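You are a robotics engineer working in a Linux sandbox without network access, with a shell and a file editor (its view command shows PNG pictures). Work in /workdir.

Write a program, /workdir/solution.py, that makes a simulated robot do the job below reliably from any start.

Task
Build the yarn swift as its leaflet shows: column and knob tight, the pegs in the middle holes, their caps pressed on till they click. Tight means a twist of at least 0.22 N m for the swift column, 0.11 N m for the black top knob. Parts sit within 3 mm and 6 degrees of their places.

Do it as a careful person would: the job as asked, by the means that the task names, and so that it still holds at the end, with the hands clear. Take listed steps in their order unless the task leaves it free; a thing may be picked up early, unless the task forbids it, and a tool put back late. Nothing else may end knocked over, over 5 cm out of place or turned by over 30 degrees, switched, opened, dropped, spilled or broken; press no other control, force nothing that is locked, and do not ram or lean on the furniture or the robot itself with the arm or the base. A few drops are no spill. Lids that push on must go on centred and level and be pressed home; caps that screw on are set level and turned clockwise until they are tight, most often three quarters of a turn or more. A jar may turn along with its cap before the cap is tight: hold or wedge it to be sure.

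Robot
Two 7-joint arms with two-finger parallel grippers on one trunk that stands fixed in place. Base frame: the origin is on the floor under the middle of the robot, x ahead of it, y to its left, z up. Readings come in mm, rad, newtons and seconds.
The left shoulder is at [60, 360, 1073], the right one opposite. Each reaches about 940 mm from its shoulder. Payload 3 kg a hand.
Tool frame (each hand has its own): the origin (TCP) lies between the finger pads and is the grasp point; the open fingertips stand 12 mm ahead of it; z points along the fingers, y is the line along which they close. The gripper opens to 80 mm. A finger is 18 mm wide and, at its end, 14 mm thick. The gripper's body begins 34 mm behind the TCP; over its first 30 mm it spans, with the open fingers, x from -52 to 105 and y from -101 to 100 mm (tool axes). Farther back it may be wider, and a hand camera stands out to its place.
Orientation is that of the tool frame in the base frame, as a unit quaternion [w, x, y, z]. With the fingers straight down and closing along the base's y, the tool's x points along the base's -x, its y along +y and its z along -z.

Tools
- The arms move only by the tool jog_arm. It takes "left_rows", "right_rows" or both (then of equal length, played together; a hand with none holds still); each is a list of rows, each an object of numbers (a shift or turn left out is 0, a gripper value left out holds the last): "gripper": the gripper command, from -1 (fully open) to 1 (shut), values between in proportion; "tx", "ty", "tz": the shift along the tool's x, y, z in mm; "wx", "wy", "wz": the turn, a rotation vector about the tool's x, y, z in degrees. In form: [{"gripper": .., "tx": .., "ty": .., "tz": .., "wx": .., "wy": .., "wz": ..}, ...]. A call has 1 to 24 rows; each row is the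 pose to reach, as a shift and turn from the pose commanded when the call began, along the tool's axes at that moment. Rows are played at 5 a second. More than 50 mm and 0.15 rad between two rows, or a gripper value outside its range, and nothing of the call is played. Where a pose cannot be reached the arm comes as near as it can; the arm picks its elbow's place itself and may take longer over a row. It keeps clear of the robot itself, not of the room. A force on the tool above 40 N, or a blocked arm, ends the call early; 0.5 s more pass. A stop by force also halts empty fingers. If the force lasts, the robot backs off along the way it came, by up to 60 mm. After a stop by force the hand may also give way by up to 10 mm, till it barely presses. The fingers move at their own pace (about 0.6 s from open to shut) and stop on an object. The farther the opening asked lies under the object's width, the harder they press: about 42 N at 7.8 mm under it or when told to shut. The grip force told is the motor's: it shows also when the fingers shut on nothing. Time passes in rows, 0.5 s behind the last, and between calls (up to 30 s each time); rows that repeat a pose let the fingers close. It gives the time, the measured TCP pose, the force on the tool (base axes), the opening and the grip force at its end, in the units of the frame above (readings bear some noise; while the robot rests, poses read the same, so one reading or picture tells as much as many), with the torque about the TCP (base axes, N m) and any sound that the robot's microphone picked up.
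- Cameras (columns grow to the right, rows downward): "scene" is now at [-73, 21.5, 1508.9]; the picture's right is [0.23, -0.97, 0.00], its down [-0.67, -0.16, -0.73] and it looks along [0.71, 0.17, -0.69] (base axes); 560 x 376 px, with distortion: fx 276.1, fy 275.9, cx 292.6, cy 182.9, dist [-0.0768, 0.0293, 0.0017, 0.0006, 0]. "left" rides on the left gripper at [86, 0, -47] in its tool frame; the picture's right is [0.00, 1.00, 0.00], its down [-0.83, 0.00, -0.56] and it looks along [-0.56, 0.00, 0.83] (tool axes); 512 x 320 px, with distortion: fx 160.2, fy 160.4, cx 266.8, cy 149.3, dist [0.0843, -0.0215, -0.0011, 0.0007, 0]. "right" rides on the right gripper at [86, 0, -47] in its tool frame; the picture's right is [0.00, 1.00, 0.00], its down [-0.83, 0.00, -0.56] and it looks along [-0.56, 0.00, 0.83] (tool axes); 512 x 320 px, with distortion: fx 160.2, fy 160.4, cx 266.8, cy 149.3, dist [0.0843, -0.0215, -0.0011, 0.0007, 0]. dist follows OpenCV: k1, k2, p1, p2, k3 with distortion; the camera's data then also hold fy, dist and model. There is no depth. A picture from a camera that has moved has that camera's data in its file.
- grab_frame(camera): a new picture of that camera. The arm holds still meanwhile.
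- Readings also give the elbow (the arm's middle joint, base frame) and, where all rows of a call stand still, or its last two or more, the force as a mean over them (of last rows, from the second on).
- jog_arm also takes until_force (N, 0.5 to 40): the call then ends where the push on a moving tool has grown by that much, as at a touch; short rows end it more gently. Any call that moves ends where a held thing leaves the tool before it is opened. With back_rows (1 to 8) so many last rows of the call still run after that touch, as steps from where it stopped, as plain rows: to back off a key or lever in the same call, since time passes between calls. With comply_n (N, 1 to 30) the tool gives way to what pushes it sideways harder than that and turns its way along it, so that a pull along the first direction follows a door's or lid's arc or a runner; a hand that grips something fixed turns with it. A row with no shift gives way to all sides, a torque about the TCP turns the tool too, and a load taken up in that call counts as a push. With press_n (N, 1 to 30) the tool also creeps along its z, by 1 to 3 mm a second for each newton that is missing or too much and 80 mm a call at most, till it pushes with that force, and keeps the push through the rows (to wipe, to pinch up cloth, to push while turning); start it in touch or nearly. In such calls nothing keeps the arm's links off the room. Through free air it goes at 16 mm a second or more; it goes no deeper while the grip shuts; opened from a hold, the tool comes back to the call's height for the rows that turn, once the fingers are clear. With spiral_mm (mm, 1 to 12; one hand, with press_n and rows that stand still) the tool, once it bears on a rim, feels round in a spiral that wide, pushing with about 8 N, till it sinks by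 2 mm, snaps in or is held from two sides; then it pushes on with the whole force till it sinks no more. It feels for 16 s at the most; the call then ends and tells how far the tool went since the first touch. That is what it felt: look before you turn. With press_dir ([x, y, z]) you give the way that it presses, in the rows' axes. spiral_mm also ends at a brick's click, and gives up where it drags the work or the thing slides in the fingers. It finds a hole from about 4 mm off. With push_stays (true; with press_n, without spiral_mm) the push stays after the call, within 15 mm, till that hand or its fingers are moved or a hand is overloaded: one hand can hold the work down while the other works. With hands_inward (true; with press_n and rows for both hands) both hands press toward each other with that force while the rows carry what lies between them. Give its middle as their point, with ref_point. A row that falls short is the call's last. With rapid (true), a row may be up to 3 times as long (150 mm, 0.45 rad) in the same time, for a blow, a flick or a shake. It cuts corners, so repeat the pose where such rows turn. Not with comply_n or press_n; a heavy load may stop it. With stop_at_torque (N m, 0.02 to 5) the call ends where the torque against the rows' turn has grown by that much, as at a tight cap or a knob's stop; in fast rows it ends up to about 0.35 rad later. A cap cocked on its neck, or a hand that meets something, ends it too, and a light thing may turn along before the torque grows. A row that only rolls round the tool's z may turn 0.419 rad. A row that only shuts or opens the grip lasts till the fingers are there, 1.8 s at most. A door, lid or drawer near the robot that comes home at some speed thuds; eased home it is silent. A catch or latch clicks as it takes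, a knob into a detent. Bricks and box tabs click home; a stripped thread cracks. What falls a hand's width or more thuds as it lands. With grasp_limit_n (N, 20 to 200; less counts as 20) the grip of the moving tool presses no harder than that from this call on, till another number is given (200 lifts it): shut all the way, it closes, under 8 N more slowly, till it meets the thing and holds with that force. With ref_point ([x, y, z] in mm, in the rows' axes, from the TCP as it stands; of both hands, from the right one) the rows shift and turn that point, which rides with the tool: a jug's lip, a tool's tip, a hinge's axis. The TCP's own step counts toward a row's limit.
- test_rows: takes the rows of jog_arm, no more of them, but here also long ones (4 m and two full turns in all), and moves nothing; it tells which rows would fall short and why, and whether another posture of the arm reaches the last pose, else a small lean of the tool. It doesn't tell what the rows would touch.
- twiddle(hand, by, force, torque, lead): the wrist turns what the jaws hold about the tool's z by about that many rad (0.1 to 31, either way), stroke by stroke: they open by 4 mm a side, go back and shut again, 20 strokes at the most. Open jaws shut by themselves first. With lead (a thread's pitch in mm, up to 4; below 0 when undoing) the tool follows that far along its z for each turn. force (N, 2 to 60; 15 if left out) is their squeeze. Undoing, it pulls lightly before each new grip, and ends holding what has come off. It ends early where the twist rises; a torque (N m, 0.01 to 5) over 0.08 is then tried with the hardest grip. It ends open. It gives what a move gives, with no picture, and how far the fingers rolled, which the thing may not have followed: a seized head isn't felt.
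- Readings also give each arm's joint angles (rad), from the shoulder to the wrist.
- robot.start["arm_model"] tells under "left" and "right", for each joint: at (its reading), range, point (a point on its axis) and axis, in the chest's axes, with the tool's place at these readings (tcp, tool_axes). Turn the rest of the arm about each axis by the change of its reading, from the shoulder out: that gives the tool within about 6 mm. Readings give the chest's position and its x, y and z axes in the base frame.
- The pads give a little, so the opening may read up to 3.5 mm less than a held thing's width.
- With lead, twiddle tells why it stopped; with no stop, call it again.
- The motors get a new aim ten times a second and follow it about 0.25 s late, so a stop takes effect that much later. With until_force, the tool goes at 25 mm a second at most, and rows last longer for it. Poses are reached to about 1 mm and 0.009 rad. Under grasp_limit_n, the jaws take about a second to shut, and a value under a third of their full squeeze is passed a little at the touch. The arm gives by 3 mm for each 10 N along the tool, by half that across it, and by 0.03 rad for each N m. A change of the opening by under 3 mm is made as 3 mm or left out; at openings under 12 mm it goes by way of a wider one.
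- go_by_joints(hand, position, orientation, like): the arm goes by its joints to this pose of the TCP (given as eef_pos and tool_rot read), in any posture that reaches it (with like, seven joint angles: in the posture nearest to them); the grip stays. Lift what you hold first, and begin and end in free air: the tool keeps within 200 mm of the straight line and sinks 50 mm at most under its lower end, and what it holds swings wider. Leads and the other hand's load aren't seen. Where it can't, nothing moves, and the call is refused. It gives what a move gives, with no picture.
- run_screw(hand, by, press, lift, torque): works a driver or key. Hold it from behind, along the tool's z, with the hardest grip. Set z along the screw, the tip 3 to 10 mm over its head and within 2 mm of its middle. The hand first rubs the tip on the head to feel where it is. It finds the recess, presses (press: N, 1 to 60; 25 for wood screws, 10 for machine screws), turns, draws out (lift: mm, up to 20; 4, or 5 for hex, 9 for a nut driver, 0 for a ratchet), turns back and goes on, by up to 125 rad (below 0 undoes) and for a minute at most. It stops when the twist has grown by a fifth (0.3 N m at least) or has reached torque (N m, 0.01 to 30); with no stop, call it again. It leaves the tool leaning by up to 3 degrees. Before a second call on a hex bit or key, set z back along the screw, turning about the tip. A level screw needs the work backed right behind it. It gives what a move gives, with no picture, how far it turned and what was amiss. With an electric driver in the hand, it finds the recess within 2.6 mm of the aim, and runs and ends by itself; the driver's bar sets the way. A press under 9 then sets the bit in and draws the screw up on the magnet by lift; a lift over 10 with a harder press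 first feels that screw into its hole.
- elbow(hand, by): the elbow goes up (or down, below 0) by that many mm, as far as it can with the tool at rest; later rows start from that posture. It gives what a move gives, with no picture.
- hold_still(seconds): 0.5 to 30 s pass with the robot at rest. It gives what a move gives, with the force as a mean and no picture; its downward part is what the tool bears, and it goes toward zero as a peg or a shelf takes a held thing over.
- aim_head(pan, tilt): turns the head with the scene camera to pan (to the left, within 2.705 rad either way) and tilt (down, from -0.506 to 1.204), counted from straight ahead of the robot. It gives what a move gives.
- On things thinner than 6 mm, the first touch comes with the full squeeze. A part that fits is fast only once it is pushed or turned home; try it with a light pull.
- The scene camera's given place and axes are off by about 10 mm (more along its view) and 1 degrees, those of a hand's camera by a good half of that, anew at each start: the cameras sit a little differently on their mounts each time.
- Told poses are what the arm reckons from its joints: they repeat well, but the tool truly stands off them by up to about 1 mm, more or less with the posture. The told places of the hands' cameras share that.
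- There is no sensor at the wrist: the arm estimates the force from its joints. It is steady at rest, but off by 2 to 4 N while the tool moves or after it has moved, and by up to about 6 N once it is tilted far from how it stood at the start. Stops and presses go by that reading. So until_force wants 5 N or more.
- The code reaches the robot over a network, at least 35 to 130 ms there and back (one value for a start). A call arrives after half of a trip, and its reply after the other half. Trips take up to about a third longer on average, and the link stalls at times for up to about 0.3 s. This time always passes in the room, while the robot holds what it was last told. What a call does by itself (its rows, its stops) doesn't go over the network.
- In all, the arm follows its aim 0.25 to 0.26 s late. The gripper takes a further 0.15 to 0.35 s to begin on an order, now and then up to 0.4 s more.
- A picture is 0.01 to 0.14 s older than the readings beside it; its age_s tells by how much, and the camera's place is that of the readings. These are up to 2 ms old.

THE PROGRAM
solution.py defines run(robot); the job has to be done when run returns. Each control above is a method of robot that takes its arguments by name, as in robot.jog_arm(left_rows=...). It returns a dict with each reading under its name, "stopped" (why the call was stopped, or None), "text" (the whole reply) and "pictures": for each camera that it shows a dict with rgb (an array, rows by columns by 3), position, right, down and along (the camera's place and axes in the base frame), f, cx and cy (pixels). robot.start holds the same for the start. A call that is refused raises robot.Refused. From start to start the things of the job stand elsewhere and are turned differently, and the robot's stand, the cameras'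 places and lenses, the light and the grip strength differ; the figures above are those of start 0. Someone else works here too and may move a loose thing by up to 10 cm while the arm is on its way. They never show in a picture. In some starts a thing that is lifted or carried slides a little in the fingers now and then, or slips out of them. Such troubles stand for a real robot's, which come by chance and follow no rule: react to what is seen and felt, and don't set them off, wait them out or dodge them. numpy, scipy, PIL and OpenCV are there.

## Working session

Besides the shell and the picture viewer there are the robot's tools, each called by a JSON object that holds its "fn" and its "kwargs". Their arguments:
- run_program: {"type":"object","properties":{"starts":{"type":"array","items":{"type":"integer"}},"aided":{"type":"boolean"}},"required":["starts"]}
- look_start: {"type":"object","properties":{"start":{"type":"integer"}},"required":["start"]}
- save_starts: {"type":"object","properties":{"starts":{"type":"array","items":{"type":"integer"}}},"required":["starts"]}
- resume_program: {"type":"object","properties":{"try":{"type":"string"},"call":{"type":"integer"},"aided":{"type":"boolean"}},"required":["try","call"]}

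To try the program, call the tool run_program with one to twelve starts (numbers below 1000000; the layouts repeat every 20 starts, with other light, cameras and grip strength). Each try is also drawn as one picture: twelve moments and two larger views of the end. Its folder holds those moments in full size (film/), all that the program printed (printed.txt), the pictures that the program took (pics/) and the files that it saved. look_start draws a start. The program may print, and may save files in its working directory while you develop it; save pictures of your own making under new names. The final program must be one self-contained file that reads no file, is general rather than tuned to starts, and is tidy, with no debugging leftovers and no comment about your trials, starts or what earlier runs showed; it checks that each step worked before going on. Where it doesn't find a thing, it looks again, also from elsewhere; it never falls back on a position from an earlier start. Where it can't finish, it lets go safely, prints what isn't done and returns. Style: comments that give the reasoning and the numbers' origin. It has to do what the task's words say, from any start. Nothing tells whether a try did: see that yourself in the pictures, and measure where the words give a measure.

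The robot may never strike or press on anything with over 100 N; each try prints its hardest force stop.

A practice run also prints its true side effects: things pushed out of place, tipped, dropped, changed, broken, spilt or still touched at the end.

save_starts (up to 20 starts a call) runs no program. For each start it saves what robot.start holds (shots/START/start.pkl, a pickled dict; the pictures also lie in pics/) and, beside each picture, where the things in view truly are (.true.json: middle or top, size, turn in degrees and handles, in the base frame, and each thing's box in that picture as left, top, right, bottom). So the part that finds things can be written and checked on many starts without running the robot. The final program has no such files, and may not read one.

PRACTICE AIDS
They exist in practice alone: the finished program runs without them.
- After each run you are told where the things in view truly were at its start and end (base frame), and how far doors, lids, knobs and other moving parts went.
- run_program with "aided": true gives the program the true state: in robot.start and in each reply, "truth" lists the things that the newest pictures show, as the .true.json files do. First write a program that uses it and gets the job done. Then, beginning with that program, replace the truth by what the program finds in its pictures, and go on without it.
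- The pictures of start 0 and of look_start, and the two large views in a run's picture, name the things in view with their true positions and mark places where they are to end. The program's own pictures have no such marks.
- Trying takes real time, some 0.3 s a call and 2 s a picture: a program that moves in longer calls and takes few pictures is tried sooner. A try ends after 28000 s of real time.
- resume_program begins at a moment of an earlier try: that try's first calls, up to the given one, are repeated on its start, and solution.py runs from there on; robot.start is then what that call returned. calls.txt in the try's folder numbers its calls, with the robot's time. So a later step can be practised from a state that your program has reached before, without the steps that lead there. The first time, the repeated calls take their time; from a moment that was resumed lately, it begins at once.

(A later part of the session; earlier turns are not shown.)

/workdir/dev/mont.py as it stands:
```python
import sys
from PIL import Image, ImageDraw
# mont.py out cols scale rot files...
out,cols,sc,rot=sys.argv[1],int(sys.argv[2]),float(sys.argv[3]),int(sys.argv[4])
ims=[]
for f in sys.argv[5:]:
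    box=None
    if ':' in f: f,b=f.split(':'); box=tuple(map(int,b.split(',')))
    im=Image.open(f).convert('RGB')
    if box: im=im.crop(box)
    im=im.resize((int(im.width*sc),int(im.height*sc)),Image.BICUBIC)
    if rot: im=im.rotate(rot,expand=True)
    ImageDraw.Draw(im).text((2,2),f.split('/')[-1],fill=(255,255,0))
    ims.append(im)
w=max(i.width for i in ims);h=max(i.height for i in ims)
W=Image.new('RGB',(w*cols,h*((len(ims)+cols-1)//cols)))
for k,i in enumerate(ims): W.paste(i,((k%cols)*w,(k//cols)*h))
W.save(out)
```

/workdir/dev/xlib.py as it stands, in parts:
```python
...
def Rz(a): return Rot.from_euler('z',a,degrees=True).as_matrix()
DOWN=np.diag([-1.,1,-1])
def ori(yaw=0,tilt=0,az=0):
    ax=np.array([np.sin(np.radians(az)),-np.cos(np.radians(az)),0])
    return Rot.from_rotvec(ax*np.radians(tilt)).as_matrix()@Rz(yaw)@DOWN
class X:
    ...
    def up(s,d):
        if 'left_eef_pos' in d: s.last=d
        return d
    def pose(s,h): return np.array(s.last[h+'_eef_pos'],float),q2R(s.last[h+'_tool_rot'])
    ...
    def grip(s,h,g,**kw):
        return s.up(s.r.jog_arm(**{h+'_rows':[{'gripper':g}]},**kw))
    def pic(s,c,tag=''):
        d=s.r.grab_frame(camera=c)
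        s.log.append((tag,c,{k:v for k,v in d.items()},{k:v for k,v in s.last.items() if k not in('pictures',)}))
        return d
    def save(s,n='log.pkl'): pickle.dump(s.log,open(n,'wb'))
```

View /workdir/view/a.png

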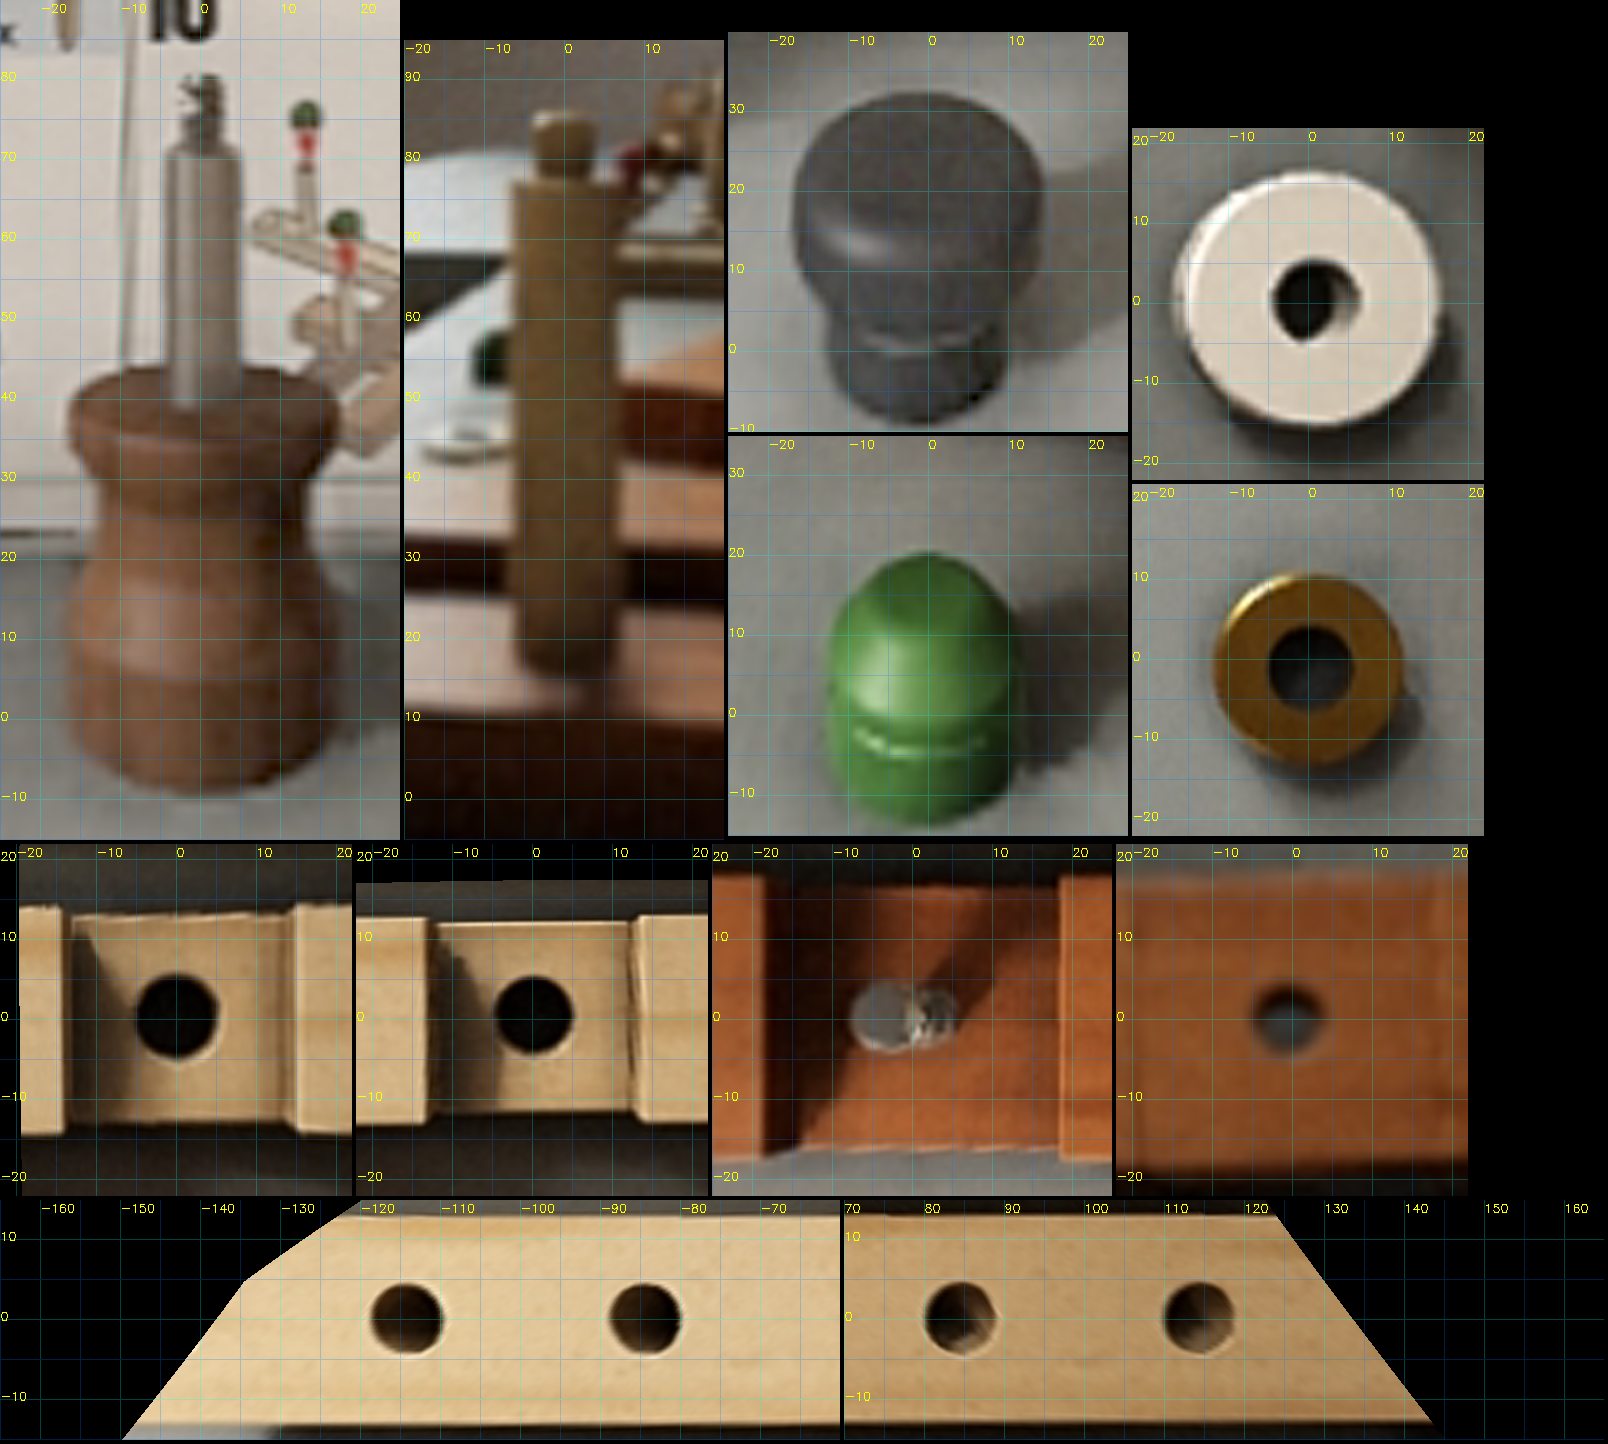

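```bash
cd /workdir
cat >> dev/xlib.py <<'E'
SH={'left':np.array([60,360,1073.]),'right':np.array([60,-360,1073.])}
def split(R):
    z=R[:,2]; ax=np.cross([0,0,-1.],z); n=np.linalg.norm(ax); tau=ax/n*np.arctan2(n,-z[2]) if n>1e-9 else np.zeros(3)
    M=Rot.from_rotvec(-tau).as_matrix()@R
    return np.degrees(np.arctan2(-M[1,0],-M[0,0])),tau
def wind(h,p,yaw):
    az=np.degrees(np.arctan2(p[1]-SH[h][1],p[0]-60)); mid=az+(-45 if h=='left' else 45)
    return mid+(yaw-mid+180)%360-180
def go(s,h,p,R=None,g=None,step=45,hold=0,**kw):
    p0,R0=s.pose(h); R=R0 if R is None else R; p=np.array(p,float)
    y0,t0=split(R0); y1,t1=split(R); y0=wind(h,p0,y0); y1=wind(h,p,y1)
    n=int(max(np.ceil(np.linalg.norm(p-p0)/step),np.ceil((abs(np.radians(y1-y0))+np.linalg.norm(t1-t0))/0.14),1))
    W=[(p0+(p-p0)*f,Rot.from_rotvec(t0+(t1-t0)*f).as_matrix()@Rz(y0+(y1-y0)*f)@DOWN) for f in np.arange(1,n+1)/n]; W+=[W[-1]]*hold
    for k in range(0,len(W),20):
        rows=[]
        for q,Q in W[k:k+20]:
            r=dict(zip(('tx','ty','tz','wx','wy','wz'),map(float,[*(R0.T@(q-p0)),*np.degrees(Rot.from_matrix(R0.T@Q).as_rotvec())])))
            if g is not None: r['gripper']=g
            rows.append(r)
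        d=s.up(s.r.jog_arm(**{h+'_rows':rows},**kw)); p0,R0=s.pose(h)
        if d['stopped']: break
    return d
X.go=go
def say(s,h,tag,d=None):
    d=d or s.last; p,R=s.pose(h); y,t=split(R)
    known=('time_s','chest','head','left_','right_')
    extra=[l for l in d['text'].split('\n') if not l.startswith(known) and 'joints allow' not in l]
    print(f"[{s.r._n if hasattr(s.r,'_n') else ''}] {tag} t={d.get('time_s')} p={p} yaw={y:.2f} tau={np.degrees(t[:2]).round(2)} F={d.get(h+'_ft_force')} T={d.get(h+'_wrist_torque')} op={d.get(h+'_opening')} gf={d.get(h+'_grip_force')}",d['stopped'] or '',*extra)
X.say=say
def gw(w): return float(1-w/40)
def tru(s,h,*names):
    d=s.pic(h,names[0] if names else '')
    for t in d.get('truth',[]):
        if any(n in t['name'] for n in names): print('    T',t['name'],t['centre'],t['yaw'],t['tilt'],t['foot_top_z'],{k:v for k,v in t.items() if k not in('name','centre','yaw','tilt','foot_top_z','size','box')} or '')
    return d.get('truth')
X.tru=tru
E
cat > solution.py <<'E'
import sys,os,time
sys.path.insert(0,'/workdir/dev')
from xlib import *
def run(robot):
    x=X(robot); h='left'
    x.go(h,[650,300,900],ori(0)); x.say(h,'a')
    x.up(robot.hold_still(seconds=1)); x.say(h,'hold')
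    for k in range(6):
        x.up(robot.jog_arm(left_rows=[{'tx':-.3}])); x.say(h,'x+.3')
    for k in range(6):
        x.up(robot.jog_arm(left_rows=[{'ty':.3}])); x.say(h,'y+.3')
    for k in range(4):
        x.up(robot.jog_arm(left_rows=[{'ty':-.3}])); x.say(h,'y-.3')
    for k in range(4):
        x.up(robot.jog_arm(left_rows=[{'tz':10}])); x.say(h,'z-10')
    for k in range(3):
        x.up(robot.jog_arm(left_rows=[{'tx':40},{'tx':80}])); x.say(h,'x-80')
        x.up(robot.jog_arm(left_rows=[{'tx':-40},{'tx':-80}])); x.say(h,'x+80')
    # look at the hand
    x.go(h,[520,150,1050],ori(0))
    x.go('right',[470,-30,1000],ori(90,60,90)); x.say('right','look'); x.pic('right','hand')
    x.go(h,[520,150,1050],ori(-90)); x.pic('right','hand')
    x.go('right',[430,-90,1100],ori(90,60,90)); x.say('right','look'); x.pic('right','hand')
    x.go(h,[520,150,1050],ori(0)); x.pic('right','hand'); x.pic('scene','hand')
    x.go('right',[500,-360,1000],ori(0))
    # reach
    h='right'
    x.go(h,[750,-360,900],ori(180,30,0)); x.say(h,'far'); print(x.last['right_joint angles'])
    for X_ in (900,930,940,945,950,955,960,965):
        d=x.go(h,[X_,-360,830],ori(180,30,0)); x.say(h,'far %d'%X_); print(x.last['right_joint angles'])
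    x.pic('scene','far'); x.pic('left','far')
    x.go(h,[750,-360,900],ori(180,30,0)); x.say(h,'back'); print(x.last['right_joint angles'])
    x.save()
E
```

```text
(no output)
```

{"fn": "run_program", "kwargs": {"starts": [6], "aided": true}}

```text
start 6: the program ran to its end; ended at 61 s after 52 calls; force stops 7, the hardest at 56 N; side effects: none; picture: runs/005_start6/film.png
truly, at the start (base frame, mm): studded swift foot middle [621.0, 244.0, 762.0], turned -112.0 degrees; cross foot middle [651.0, 46.0, 756.0], turned 2.0 degrees; white bearing ring middle [751.0, 173.0, 748.0], turned 9.0 degrees; brass washer middle [523.0, 150.0, 747.0], turned -179.0 degrees; pale swift arm middle [665.0, 400.0, 755.0], turned 0.0 degrees; dark swift arm middle [648.0, 452.0, 755.0], turned -4.0 degrees; skein peg middle [532.0, -7.0, 791.0], turned -90.0 degrees; skein peg middle [574.0, -7.0, 791.0], turned -90.0 degrees; skein peg middle [616.0, -7.0, 791.0], turned -90.0 degrees; skein peg middle [658.0, -7.0, 791.0], turned -90.0 degrees; swift column middle [786.0, 314.0, 785.0], turned -133.0 degrees; black top knob middle [758.0, 235.0, 757.0], turned -28.0 degrees; green peg cap middle [517.0, 228.0, 754.0], turned -42.0 degrees; green peg cap middle [516.0, -65.0, 754.0], turned -82.0 degrees; green peg cap middle [769.0, -74.0, 754.0], turned 59.0 degrees; green peg cap middle [818.0, -96.0, 754.0], turned -134.0 degrees
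truly, at the end (base frame, mm): studded swift foot middle [621.0, 244.0, 762.0], turned -112.0 degrees; cross foot middle [651.0, 46.0, 756.0], turned 2.0 degrees; white bearing ring middle [751.0, 173.0, 748.0], turned 9.0 degrees; brass washer middle [523.0, 150.0, 747.0], turned -179.0 degrees; pale swift arm middle [665.0, 400.0, 755.0], turned 0.0 degrees; dark swift arm middle [648.0, 452.0, 755.0], turned -4.0 degrees; skein peg middle [532.0, -7.0, 791.0], turned -90.0 degrees; skein peg middle [574.0, -7.0, 791.0], turned -90.0 degrees; skein peg middle [616.0, -7.0, 791.0], turned -90.0 degrees; skein peg middle [658.0, -7.0, 791.0], turned -90.0 degrees; swift column middle [786.0, 314.0, 785.0], turned -133.0 degrees; black top knob middle [758.0, 235.0, 757.0], turned -28.0 degrees; green peg cap middle [517.0, 228.0, 754.0], turned -42.0 degrees; green peg cap middle [516.0, -65.0, 754.0], turned -82.0 degrees; green peg cap middle [769.0, -74.0, 754.0], turned 59.0 degrees; green peg cap middle [818.0, -96.0, 754.0], turned -134.0 degrees
measured one stops so far: 4, the hardest at 54 N stopped in row 1 (right hand): the force on the tool passed its limit at 54 N (the readings are from after the stop); the commanded pose is now the measured one
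[-0.201, 1.199, 0.279, 1.075, -0.593, 0.25, -2.798]
[48] far 955 t=57.2 p=[ 923.6 -358.5  824.4] yaw=180.00 tau=[  0.12 -37.09] F=[-1.4, 1.7, -3.6] T=[-0.15, -0.47, 0.04] op=80.0 gf=0.1 stopped in row 2 (right hand): the force on the tool passed its limit at 50 N (the readings are from after the stop); the commanded pose is now the measured one right hand out of reach, approached as far as the arm can: row 2 (row 2: the arm is stretched; short by 4.0 mm and 0.017 rad) stops so far: 5, the hardest at 54 N stopped in row 2 (right hand): the force on the tool passed its limit at 50 N (the readings are from after the stop); the commanded pose is now the measured one
[-0.201, 1.199, 0.283, 1.079, -0.592, 0.271, -2.801]
[49] far 960 t=58.3 p=[ 925.4 -358.1  824.7] yaw=179.88 tau=[  0.54 -38.43] F=[-0.7, -0.7, -3.1] T=[0.1, -0.41, 0.2] op=80.0 gf=0.1 stopped in row 1 (right hand): the force on the tool passed its limit at 49 N (the readings are from after the stop); the commanded pose is now the measured one right hand out of reach, approached as far as the arm can: row 1 (row 1: the arm is stretched; short by 8.0 mm and 0.017 rad) stops so far: 6, the hardest at 54 N stopped in row 1 (right hand): the force on the tool passed its limit at 49 N (the readings are from after the stop); the commanded pose is now the measured one
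[-0.201, 1.206, 0.279, 1.075, -0.597, 0.243, -2.793]
[50] far 965 t=59.2 p=[ 926.2 -357.6  820.4] yaw=179.88 tau=[  0.54 -38.65] F=[-5.1, 1.5, -2.5] T=[-0.04, -0.63, 0.03] op=80.0 gf=0.1 stopped in row 2 (right hand): the force on the tool passed its limit at 56 N (the readings are from after the stop); the commanded pose is now the measured one right hand out of reach, approached as far as the arm can: row 2 (row 2: the arm is stretched; short by 13.0 mm and 0.052 rad) stops so far: 7, the hardest at 56 N stopped in row 2 (right hand): the force on the tool passed its limit at 56 N (the readings are from after the stop); the commanded pose is now the measured one
[-0.197, 1.22, 0.276, 1.061, -0.599, 0.239, -2.789]
[53] back t=61.0 p=[ 751.5 -360.7  903.5] yaw=-179.76 tau=[ -0.17 -29.32] F=[-1.1, 0.1, -1.1] T=[-0.04, -0.31, 0.12] op=80.0 gf=0.0  stops so far: 7, the hardest at 56 N
[-0.358, 0.545, 0.311, 1.979, -0.663, 0.161, -2.644]
```

```bash
cd /workdir; cut -c1-150 runs/005_start6/printed.txt | head -48; ls runs/005_start6/pics/*.png runs/005_start6/film; P=runs/005_start6/pics; python3 dev/mont.py view/a.png 3 1.2 0 $(ls $P/*.png | tail -n +4) 
```

```text
[2] a t=1.9 p=[649.7 299.9 899.4] yaw=-0.00 tau=[0.   0.11] F=[0.3, 0.9, -0.4] T=[-0.2, -0.06, -0.03] op=80.0 gf=0.1 
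[3] hold t=3.5 p=[650.  299.9 899.6] yaw=-0.00 tau=[0. 0.] F=[-0.3, 1.5, -0.4] T=[-0.17, -0.07, -0.03] op=80.0 gf=0.0 
[4] x+.3 t=4.3 p=[650.  299.9 899.6] yaw=-0.00 tau=[0. 0.] F=[-0.2, 1.6, -0.5] T=[-0.22, -0.06, -0.02] op=80.0 gf=0.0 
[5] x+.3 t=5.1 p=[650.  299.9 899.6] yaw=-0.00 tau=[0. 0.] F=[-0.2, 1.5, -0.4] T=[-0.21, -0.03, 0.0] op=80.0 gf=0.1 
[6] x+.3 t=5.9 p=[651.3 300.1 899.5] yaw=-0.00 tau=[0. 0.] F=[-1.1, 0.7, -0.4] T=[-0.17, -0.25, -0.01] op=80.0 gf=0.0 
[7] x+.3 t=6.7 p=[651.2 300.1 899.5] yaw=-0.00 tau=[0. 0.] F=[-1.0, 0.7, -0.4] T=[-0.2, -0.25, 0.0] op=80.0 gf=0.1 
[8] x+.3 t=7.5 p=[651.3 300.1 899.5] yaw=-0.00 tau=[0. 0.] F=[-1.0, 0.6, -0.5] T=[-0.18, -0.22, -0.02] op=80.0 gf=0.2 
[9] x+.3 t=8.3 p=[651.8 300.2 899.6] yaw=-0.00 tau=[0. 0.] F=[-0.4, 0.2, -0.3] T=[-0.03, -0.14, 0.05] op=80.0 gf=0.0 
[10] y+.3 t=9.1 p=[651.8 299.9 900.1] yaw=-0.00 tau=[0. 0.] F=[-0.4, 0.2, -0.4] T=[-0.02, -0.14, 0.04] op=80.0 gf=0.0 
[11] y+.3 t=9.9 p=[651.8 299.9 900. ] yaw=-0.00 tau=[0. 0.] F=[-0.3, 0.2, -0.4] T=[-0.03, -0.1, 0.04] op=80.0 gf=0.1 
[12] y+.3 t=10.7 p=[651.5 301.2 900. ] yaw=-0.00 tau=[0. 0.] F=[-1.2, 0.4, -0.2] T=[-0.06, -0.26, 0.04] op=80.0 gf=0.1 
[13] y+.3 t=11.5 p=[651.5 301.1 900.1] yaw=-0.00 tau=[0. 0.] F=[-1.1, 0.4, -0.2] T=[-0.07, -0.26, 0.03] op=80.0 gf=0.0 
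[14] y+.3 t=12.3 p=[651.5 301.1 900.1] yaw=-0.00 tau=[0. 0.] F=[-1.2, 0.5, -0.3] T=[-0.09, -0.23, 0.01] op=80.0 gf=0.0 
[15] y+.3 t=13.1 p=[651.5 301.1 900.1] yaw=-0.00 tau=[0. 0.] F=[-1.3, 0.4, -0.2] T=[-0.06, -0.26, 0.01] op=80.0 gf=0.1 
[16] y-.3 t=13.9 p=[651.5 301.1 900.1] yaw=-0.00 tau=[0. 0.] F=[-1.2, 0.5, -0.3] T=[-0.06, -0.24, 0.03] op=80.0 gf=0.1 
[17] y-.3 t=14.7 p=[651.5 301.1 900.1] yaw=-0.00 tau=[0. 0.] F=[-1.3, 0.5, -0.3] T=[-0.05, -0.25, 0.01] op=80.0 gf=0.1 
[18] y-.3 t=15.5 p=[651.5 301.1 900.1] yaw=-0.00 tau=[0. 0.] F=[-1.1, 0.5, -0.3] T=[-0.05, -0.26, 0.03] op=80.0 gf=0.1 
[19] y-.3 t=16.2 p=[651.9 300.1 899.8] yaw=-0.00 tau=[0. 0.] F=[-0.6, 1.5, 0.1] T=[-0.2, -0.19, -0.06] op=80.0 gf=0.0 
[20] z-10 t=17.1 p=[651.7 300.6 889.6] yaw=-0.00 tau=[0.   0.11] F=[0.4, -0.4, 2.1] T=[-0.01, 0.01, 0.04] op=80.0 gf=0.0 
[21] z-10 t=17.9 p=[651.6 300.2 879.6] yaw=-0.00 tau=[0. 0.] F=[0.4, 1.2, 2.3] T=[-0.17, 0.03, -0.02] op=80.0 gf=0.1 
[22] z-10 t=18.7 p=[651.8 300.1 870.4] yaw=-0.00 tau=[0. 0.] F=[0.5, 0.6, 0.7] T=[-0.1, 0.13, 0.05] op=80.0 gf=0.2 
[23] z-10 t=19.5 p=[651.7 300.1 859.7] yaw=-0.00 tau=[0. 0.] F=[1.1, -0.4, 2.1] T=[-0.04, 0.18, 0.1] op=80.0 gf=0.0 
[24] x-80 t=20.5 p=[571.4 300.2 859.6] yaw=-0.00 tau=[ 0.   -0.23] F=[1.1, -0.1, 0.0] T=[-0.01, 0.07, 0.03] op=80.0 gf=0.0 
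[25] x+80 t=21.5 p=[652.  301.2 859.8] yaw=-0.00 tau=[0.   0.34] F=[-0.6, 0.8, 0.7] T=[-0.25, -0.09, 0.07] op=80.0 gf=0.1 
[26] x-80 t=22.5 p=[571.2 300.5 859.9] yaw=-0.00 tau=[ 0.   -0.23] F=[0.8, -0.1, 0.0] T=[0.06, 0.0, -0.06] op=80.0 gf=0.2 
[27] x+80 t=23.5 p=[652.4 300.7 860.1] yaw=-0.00 tau=[0.   0.23] F=[-2.2, 0.2, 0.0] T=[-0.09, -0.25, -0.06] op=80.0 gf=0.0 
[28] x-80 t=24.5 p=[571.7 300.  859.8] yaw=0.11 tau=[ 0.   -0.23] F=[2.0, 0.6, 0.4] T=[-0.19, 0.09, -0.07] op=80.0 gf=0.1 
[29] x+80 t=25.5 p=[651.7 300.9 859.6] yaw=-0.00 tau=[0.   0.23] F=[0.0, 1.0, 0.6] T=[-0.17, 0.09, 0.09] op=80.0 gf=0.0 
[31] look t=31.9 p=[ 470.2  -30.  1000. ] yaw=89.91 tau=[59.98 -0.3 ] F=[-2.7, -0.1, -0.7] T=[0.01, -0.17, 0.05] op=80.0 gf=0.0 
[35] look t=36.3 p=[ 429.9  -89.5 1099.7] yaw=90.09 tau=[ 5.998e+01 -4.000e-02] F=[-1.5, 1.4, -2.1] T=[0.03, -0.12, 0.1] op=80.0 gf=0.1 
[42] far t=50.6 p=[ 750.7 -360.4  900.2] yaw=180.00 tau=[ -0.35 -29.66] F=[0.6, 1.5, -2.0] T=[-0.12, -0.24, 0.02] op=80.0 gf=0.0 
[-0.304, 0.543, 0.255, 1.99, -0.627, 0.131, -2.66]
[43] far 900 t=52.2 p=[ 899.3 -359.5  830.2] yaw=179.76 tau=[  0.05 -30.27] F=[0.8, 2.8, -1.9] T=[-0.34, -0.16, -0.04] op=80.0 gf=0.1 
[-0.236, 1.098, 0.318, 1.204, -0.564, 0.375, -2.824]
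[44] far 930 t=53.1 p=[ 912.4 -360.4  831.2] yaw=179.88 tau=[-3.00e-02 -3.11e+01] F=[-4.5, 2.6, -2.3] T=[-0.23, -0.85, 0.15] op=80.0 gf=0.0 stopped in
[-0.223, 1.148, 0.325, 1.112, -0.555, 0.403, -2.85]
[45] far 940 t=54.0 p=[ 916.8 -360.   829.4] yaw=-180.00 tau=[  0.12 -33.46] F=[-1.5, 1.8, -0.8] T=[-0.21, -0.44, 0.01] op=80.0 gf=0.1 stopped in row 
[-0.218, 1.164, 0.311, 1.107, -0.569, 0.349, -2.834]
[46] far 945 t=55.1 p=[ 921.6 -360.4  830.1] yaw=179.88 tau=[  0.31 -36.  ] F=[-1.8, 2.4, -1.1] T=[-0.15, -0.46, 0.08] op=80.0 gf=0.1 stopped in row 1
[-0.213, 1.18, 0.298, 1.093, -0.578, 0.3, -2.82]
[47] far 950 t=56.2 p=[ 925.8 -359.3  828.9] yaw=-180.00 tau=[  0.35 -38.43] F=[-1.5, 1.9, -2.4] T=[-0.16, -0.47, 0.04] op=80.0 gf=0.0 stopped in row 
[-0.201, 1.199, 0.279, 1.075, -0.593, 0.25, -2.798]
[48] far 955 t=57.2 p=[ 923.6 -358.5  824.4] yaw=180.00 tau=[  0.12 -37.09] F=[-1.4, 1.7, -3.6] T=[-0.15, -0.47, 0.04] op=80.0 gf=0.1 stopped in row 2
[-0.201, 1.199, 0.283, 1.079, -0.592, 0.271, -2.801]
[49] far 960 t=58.3 p=[ 925.4 -358.1  824.7] yaw=179.88 tau=[  0.54 -38.43] F=[-0.7, -0.7, -3.1] T=[0.1, -0.41, 0.2] op=80.0 gf=0.1 stopped in row 1 (
[-0.201, 1.206, 0.279, 1.075, -0.597, 0.243, -2.793]
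[50] far 965 t=59.2 p=[ 926.2 -357.6  820.4] yaw=179.88 tau=[  0.54 -38.65] F=[-5.1, 1.5, -2.5] T=[-0.04, -0.63, 0.03] op=80.0 gf=0.1 stopped in row 2
[-0.197, 1.22, 0.276, 1.061, -0.599, 0.239, -2.789]
runs/005_start6/pics/000_left.png
runs/005_start6/pics/000_right.png
runs/005_start6/pics/000_scene.png
runs/005_start6/pics/036_right.png
runs/005_start6/pics/039_right.png
runs/005_start6/pics/041_right.png
runs/005_start6/pics/043_right.png
runs/005_start6/pics/044_scene.png
runs/005_start6/pics/059_scene.png
runs/005_start6/pics/060_left.png

runs/005_start6/film:
00_0s.png
01_5s.png
02_11s.png
03_16s.png
04_22s.png
05_27s.png
06_40s.png
07_49s.png
08_54s.png
09_59s.png
10_59s.png
11_61s.png
```

View /workdir/view/a.png

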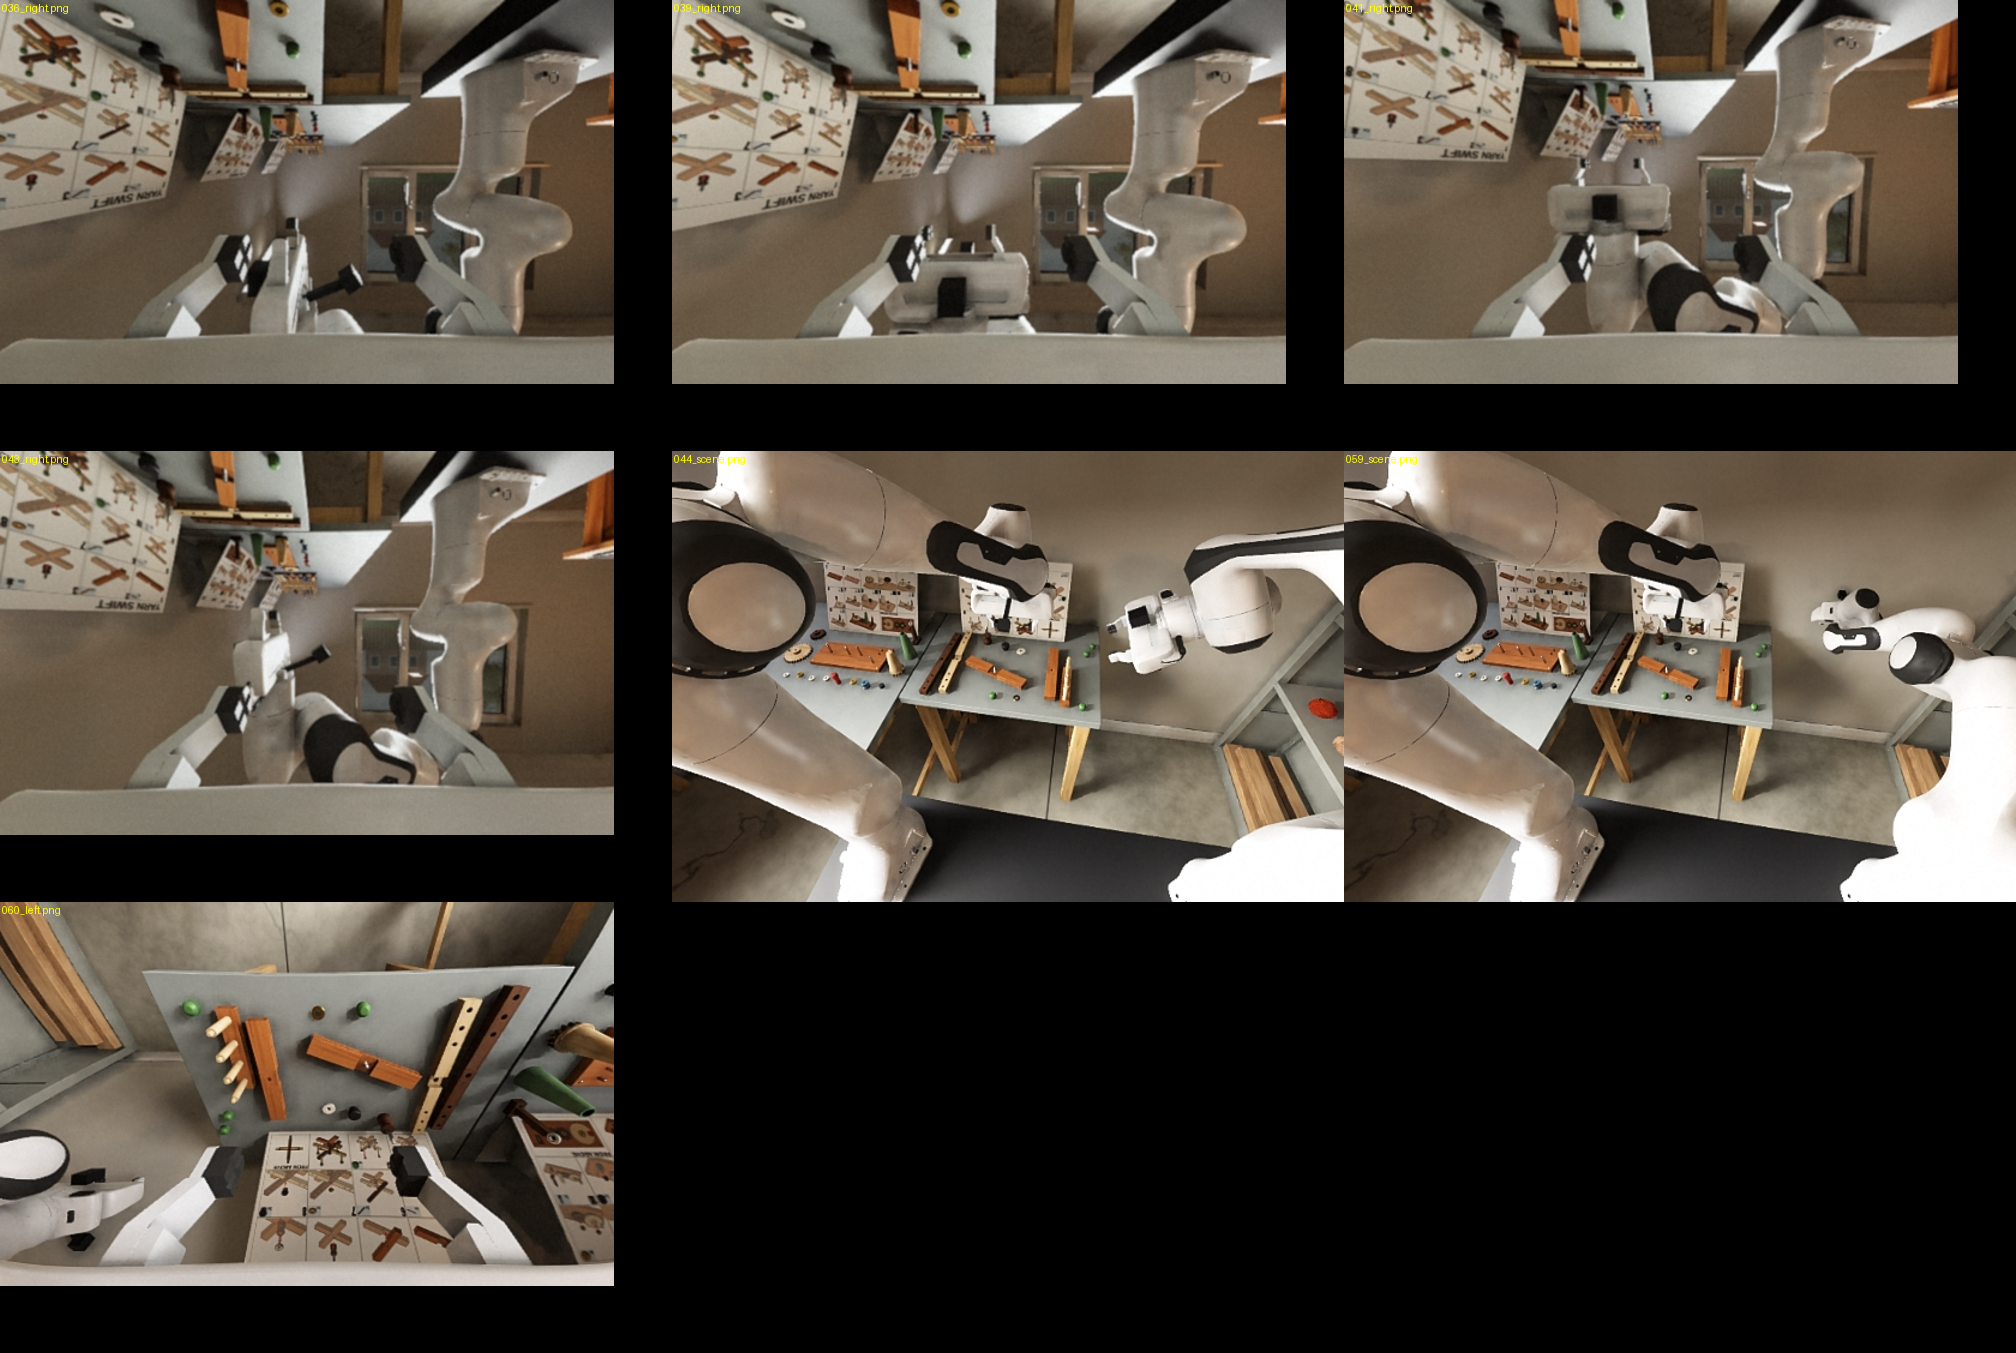

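```bash
cd /workdir
cat > solution.py <<'E'
import sys,os,time
sys.path.insert(0,'/workdir/dev')
from xlib import *
def u(a): return np.array([np.cos(np.radians(a)),np.sin(np.radians(a)),0])
def run(robot):
    x=X(robot); h='left'
    x.go('right',[450,-360,1000],ori(0))
    C=np.array([651,46.5,0]); S=np.array([620.9,244.55,0]); Z=np.array([0,0,1.])
    off=55
    x.go(h,C+off*u(2)+900*Z,ori(2),g=gw(56)); x.go(h,C+off*u(2)+800*Z,ori(2),hold=1); x.pic(h,'cross')
    x.go(h,C+off*u(2)+762*Z,ori(2)); x.say(h,'down'); x.pic(h,'cross'); x.grip(h,1); x.say(h,'grip');x.pic(h,'cross')
    p0=x.pose(h)[0]; off=(p0-C)@u(2); dz=p0[2]-745
    x.go(h,C+off*u(2)+860*Z); x.say(h,'lift'); x.tru(h,'cross')
    a=-21.64
    x.go(h,S+off*u(a)+860*Z,ori(a)); x.pic(h,'held')
    for e in ((0,0),(1,0),(0,1),(-1,0),(0,-1),(2,0),(0,2)):
        T=S+(off+e[0])*u(a)+e[1]*u(a+90)
        x.go(h,T+(745+dz+30)*Z,ori(a),hold=1); x.pic(h,'hover'); 
        d=x.go(h,T+(745+dz+2)*Z,ori(a),step=4,until_force=6); x.say(h,f'ins {e} err {(x.pose(h)[0]-T-(745+dz)*Z).round(1)}'); x.tru(h,'foot')
        p=x.pose(h)[0]; x.go(h,[p[0],p[1],745+dz+30])
    x.save()
E
```

```text
(no output)
```

{"fn": "run_program", "kwargs": {"starts": [6], "aided": true}}

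```text
start 6: the program ran to its end; ended at 39 s after 47 calls; force stops 0; side effects: ys foot is still touched; picture: runs/006_start6/film.png
truly, at the start (base frame, mm): studded swift foot middle [621.0, 244.0, 762.0], turned -112.0 degrees; cross foot middle [651.0, 46.0, 756.0], turned 2.0 degrees; white bearing ring middle [751.0, 173.0, 748.0], turned 9.0 degrees; brass washer middle [523.0, 150.0, 747.0], turned -179.0 degrees; pale swift arm middle [665.0, 400.0, 755.0], turned 0.0 degrees; dark swift arm middle [648.0, 452.0, 755.0], turned -4.0 degrees; skein peg middle [532.0, -7.0, 791.0], turned -90.0 degrees; skein peg middle [574.0, -7.0, 791.0], turned -90.0 degrees; skein peg middle [616.0, -7.0, 791.0], turned -90.0 degrees; skein peg middle [658.0, -7.0, 791.0], turned -90.0 degrees; swift column middle [786.0, 314.0, 785.0], turned -133.0 degrees; black top knob middle [758.0, 235.0, 757.0], turned -28.0 degrees; green peg cap middle [517.0, 228.0, 754.0], turned -42.0 degrees; green peg cap middle [516.0, -65.0, 754.0], turned -82.0 degrees; green peg cap middle [769.0, -74.0, 754.0], turned 59.0 degrees; green peg cap middle [818.0, -96.0, 754.0], turned -134.0 degrees
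truly, at the end (base frame, mm): studded swift foot middle [621.0, 245.0, 762.0], turned -112.0 degrees; cross foot middle [622.0, 246.0, 791.0], turned -22.0 degrees; white bearing ring middle [751.0, 173.0, 748.0], turned 9.0 degrees; brass washer middle [523.0, 150.0, 747.0], turned -179.0 degrees; pale swift arm middle [665.0, 400.0, 755.0], turned 0.0 degrees; dark swift arm middle [648.0, 452.0, 755.0], turned -4.0 degrees; skein peg middle [532.0, -7.0, 791.0], turned -90.0 degrees; skein peg middle [574.0, -7.0, 791.0], turned -90.0 degrees; skein peg middle [616.0, -7.0, 791.0], turned -90.0 degrees; skein peg middle [658.0, -7.0, 791.0], turned -90.0 degrees; swift column middle [786.0, 314.0, 785.0], turned -133.0 degrees; black top knob middle [758.0, 235.0, 757.0], turned -28.0 degrees; green peg cap middle [517.0, 228.0, 754.0], turned -42.0 degrees; green peg cap middle [516.0, -65.0, 754.0], turned -82.0 degrees; green peg cap middle [769.0, -74.0, 754.0], turned 59.0 degrees; green peg cap middle [818.0, -96.0, 754.0], turned -134.0 degrees
.0] 
    T cross foot [622.0, 245.0, 767.0] -22.0 4 [748.0, 786.0] 
[31] ins (-1, 0) err [ 0.4 -0.4 16.9] t=26.5 p=[671.7 224.2 779.5] yaw=-21.68 tau=[-0.09 -0.45] F=[0.0, 0.9, 0.0] T=[-0.12, -0.13, 0.1] op=35.7 gf=23.7 stopped in row 6 (left hand): the force on the tool changed by as much as was asked; the commanded pose now lies on the row's line, as far along as the tool got stopped in row 6 (left hand): the force on the tool changed by as much as was asked; the commanded pose now lies on the row's line, as far along as the tool got
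    T studded swift foot [621.0, 245.0, 762.0] -112.0 0 [745.0, 779.0] 
    T cross foot [621.0, 244.0, 777.0] -22.0 4 [758.0, 797.0] 
[36] ins (0, -1) err [ 0.3  0.5 16.6] t=30.2 p=[672.2 223.8 779.2] yaw=-21.68 tau=[ 0.23 -0.04] F=[0.4, 0.4, -0.9] T=[-0.16, -0.21, -0.05] op=35.7 gf=23.8 stopped in row 6 (left hand): the force on the tool changed by as much as was asked; the commanded pose now lies on the row's line, as far along as the tool got stopped in row 6 (left hand): the force on the tool changed by as much as was asked; the commanded pose now lies on the row's line, as far along as the tool got
    T studded swift foot [621.0, 245.0, 762.0] -112.0 0 [745.0, 779.0] 
    T cross foot [621.0, 244.0, 777.0] -22.0 4 [757.0, 798.0] 
[41] ins (2, 0) err [-0.3 -0.4 16.4] t=34.0 p=[673.8 223.  779. ] yaw=-21.68 tau=[ 0.23 -0.04] F=[0.8, 0.4, 2.3] T=[-0.1, -0.02, 0.06] op=35.7 gf=23.5 stopped in row 6 (left hand): the force on the tool changed by as much as was asked; the commanded pose now lies on the row's line, as far along as the tool got stopped in row 6 (left hand): the force on the tool changed by as much as was asked; the commanded pose now lies on the row's line, as far along as the tool got
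    T studded swift foot [621.0, 245.0, 762.0] -112.0 0 [745.0, 779.0] 
    T cross foot [623.0, 243.0, 777.0] -22.0 5 [757.0, 798.0] 
[46] ins (0, 2) err [ 0.   0.2 16.6] t=37.7 p=[673.  226.2 779.2] yaw=-21.68 tau=[0. 0.] F=[-0.1, 0.9, 1.9] T=[-0.28, 0.01, 0.14] op=35.7 gf=23.8 stopped in row 5 (left hand): the force on the tool changed by as much as was asked; the commanded pose now lies on the row's line, as far along as the tool got stopped in row 5 (left hand): the force on the tool changed by as much as was asked; the commanded pose now lies on the row's line, as far along as the tool got
    T studded swift foot [621.0, 245.0, 762.0] -112.0 0 [745.0, 779.0] 
    T cross foot [622.0, 246.0, 778.0] -22.0 5 [756.0, 799.0]
```

```bash
cd /workdir; cut -c1-170 runs/006_start6/printed.txt | head -16; P=runs/006_start6/pics; python3 dev/mont.py view/a.png 3 1.1 180 $(ls $P/*.png | sed -n '5,10p')
cat >> dev/xlib.py <<'E'
import builtins,re
_f=[None]
def print(*a,**k):
    if _f[0] is None: _f[0]=open('out.txt','w')
    s=' '.join(map(str,a))
    for l in ('the commanded pose now lies on the row\'s line, as far along as the tool got','(the readings are from after the stop)','the commanded pose is now the measured one',' (left hand)',' (right hand)'): s=s.replace(l,'')
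    s=s.replace('the force on the tool changed by as much as was asked','TOUCH')
    _f[0].write(s+'\n'); _f[0].flush()
E
sed -i "s/,d\['stopped'\] or '',\*extra)/,*extra)/" dev/xlib.py
```

```text
[6] down t=7.1 p=[706.3  48.  762.7] yaw=2.41 tau=[ 0.12 -0.11] F=[0.2, 0.6, -0.2] T=[-0.12, -0.01, 0.08] op=56.0 gf=0.1 
[8] grip t=8.6 p=[706.2  48.1 762.6] yaw=2.29 tau=[ 0.12 -0.23] F=[-0.1, 0.7, -0.2] T=[-0.14, -0.16, 0.09] op=35.7 gf=24.1 
[10] lift t=9.9 p=[705.2  49.2 859. ] yaw=2.29 tau=[ 0.12 -0.23] F=[0.1, 0.8, -1.1] T=[-0.1, -0.09, 0.16] op=35.7 gf=24.3 
    T cross foot [650.0, 47.0, 853.0] 2.0 0 [842.0, 864.0] 
[16] ins (0, 0) err [ 0.4  0.5 17.9] t=14.8 p=[672.6 224.7 780.5] yaw=-21.79 tau=[-0.2   0.16] F=[1.1, -0.2, -1.7] T=[-0.03, -0.01, 0.04] op=35.7 gf=23.7 stopped in row 5
    T studded swift foot [621.0, 244.0, 762.0] -112.0 0 [745.0, 779.0] 
    T cross foot [622.0, 245.0, 776.0] -22.0 2 [761.0, 791.0] 
[21] ins (1, 0) err [-0.1 -0.3 19.5] t=18.3 p=[673.1 223.5 782.1] yaw=-21.79 tau=[-0.23  0.04] F=[0.1, -0.4, -2.0] T=[-0.01, -0.09, 0.05] op=35.7 gf=23.9 stopped in row 4
    T studded swift foot [621.0, 244.0, 762.0] -112.0 0 [745.0, 779.0] 
    T cross foot [622.0, 244.0, 779.0] -22.0 3 [762.0, 796.0] 
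[26] ins (0, 1) err [ 0.8 -0.1  6.8] t=22.7 p=[673.4 225.  769.4] yaw=-21.68 tau=[ 0.23 -0.04] F=[-1.6, 0.1, -1.0] T=[-0.08, -0.32, -0.03] op=35.7 gf=24.0 stopped in row 
    T studded swift foot [622.0, 245.0, 762.0] -112.0 2 [745.0, 780.0] 
    T cross foot [622.0, 245.0, 767.0] -22.0 4 [748.0, 786.0] 
[31] ins (-1, 0) err [ 0.4 -0.4 16.9] t=26.5 p=[671.7 224.2 779.5] yaw=-21.68 tau=[-0.09 -0.45] F=[0.0, 0.9, 0.0] T=[-0.12, -0.13, 0.1] op=35.7 gf=23.7 stopped in row 6 (
    T studded swift foot [621.0, 245.0, 762.0] -112.0 0 [745.0, 779.0] 
    T cross foot [621.0, 244.0, 777.0] -22.0 4 [758.0, 797.0] 
```

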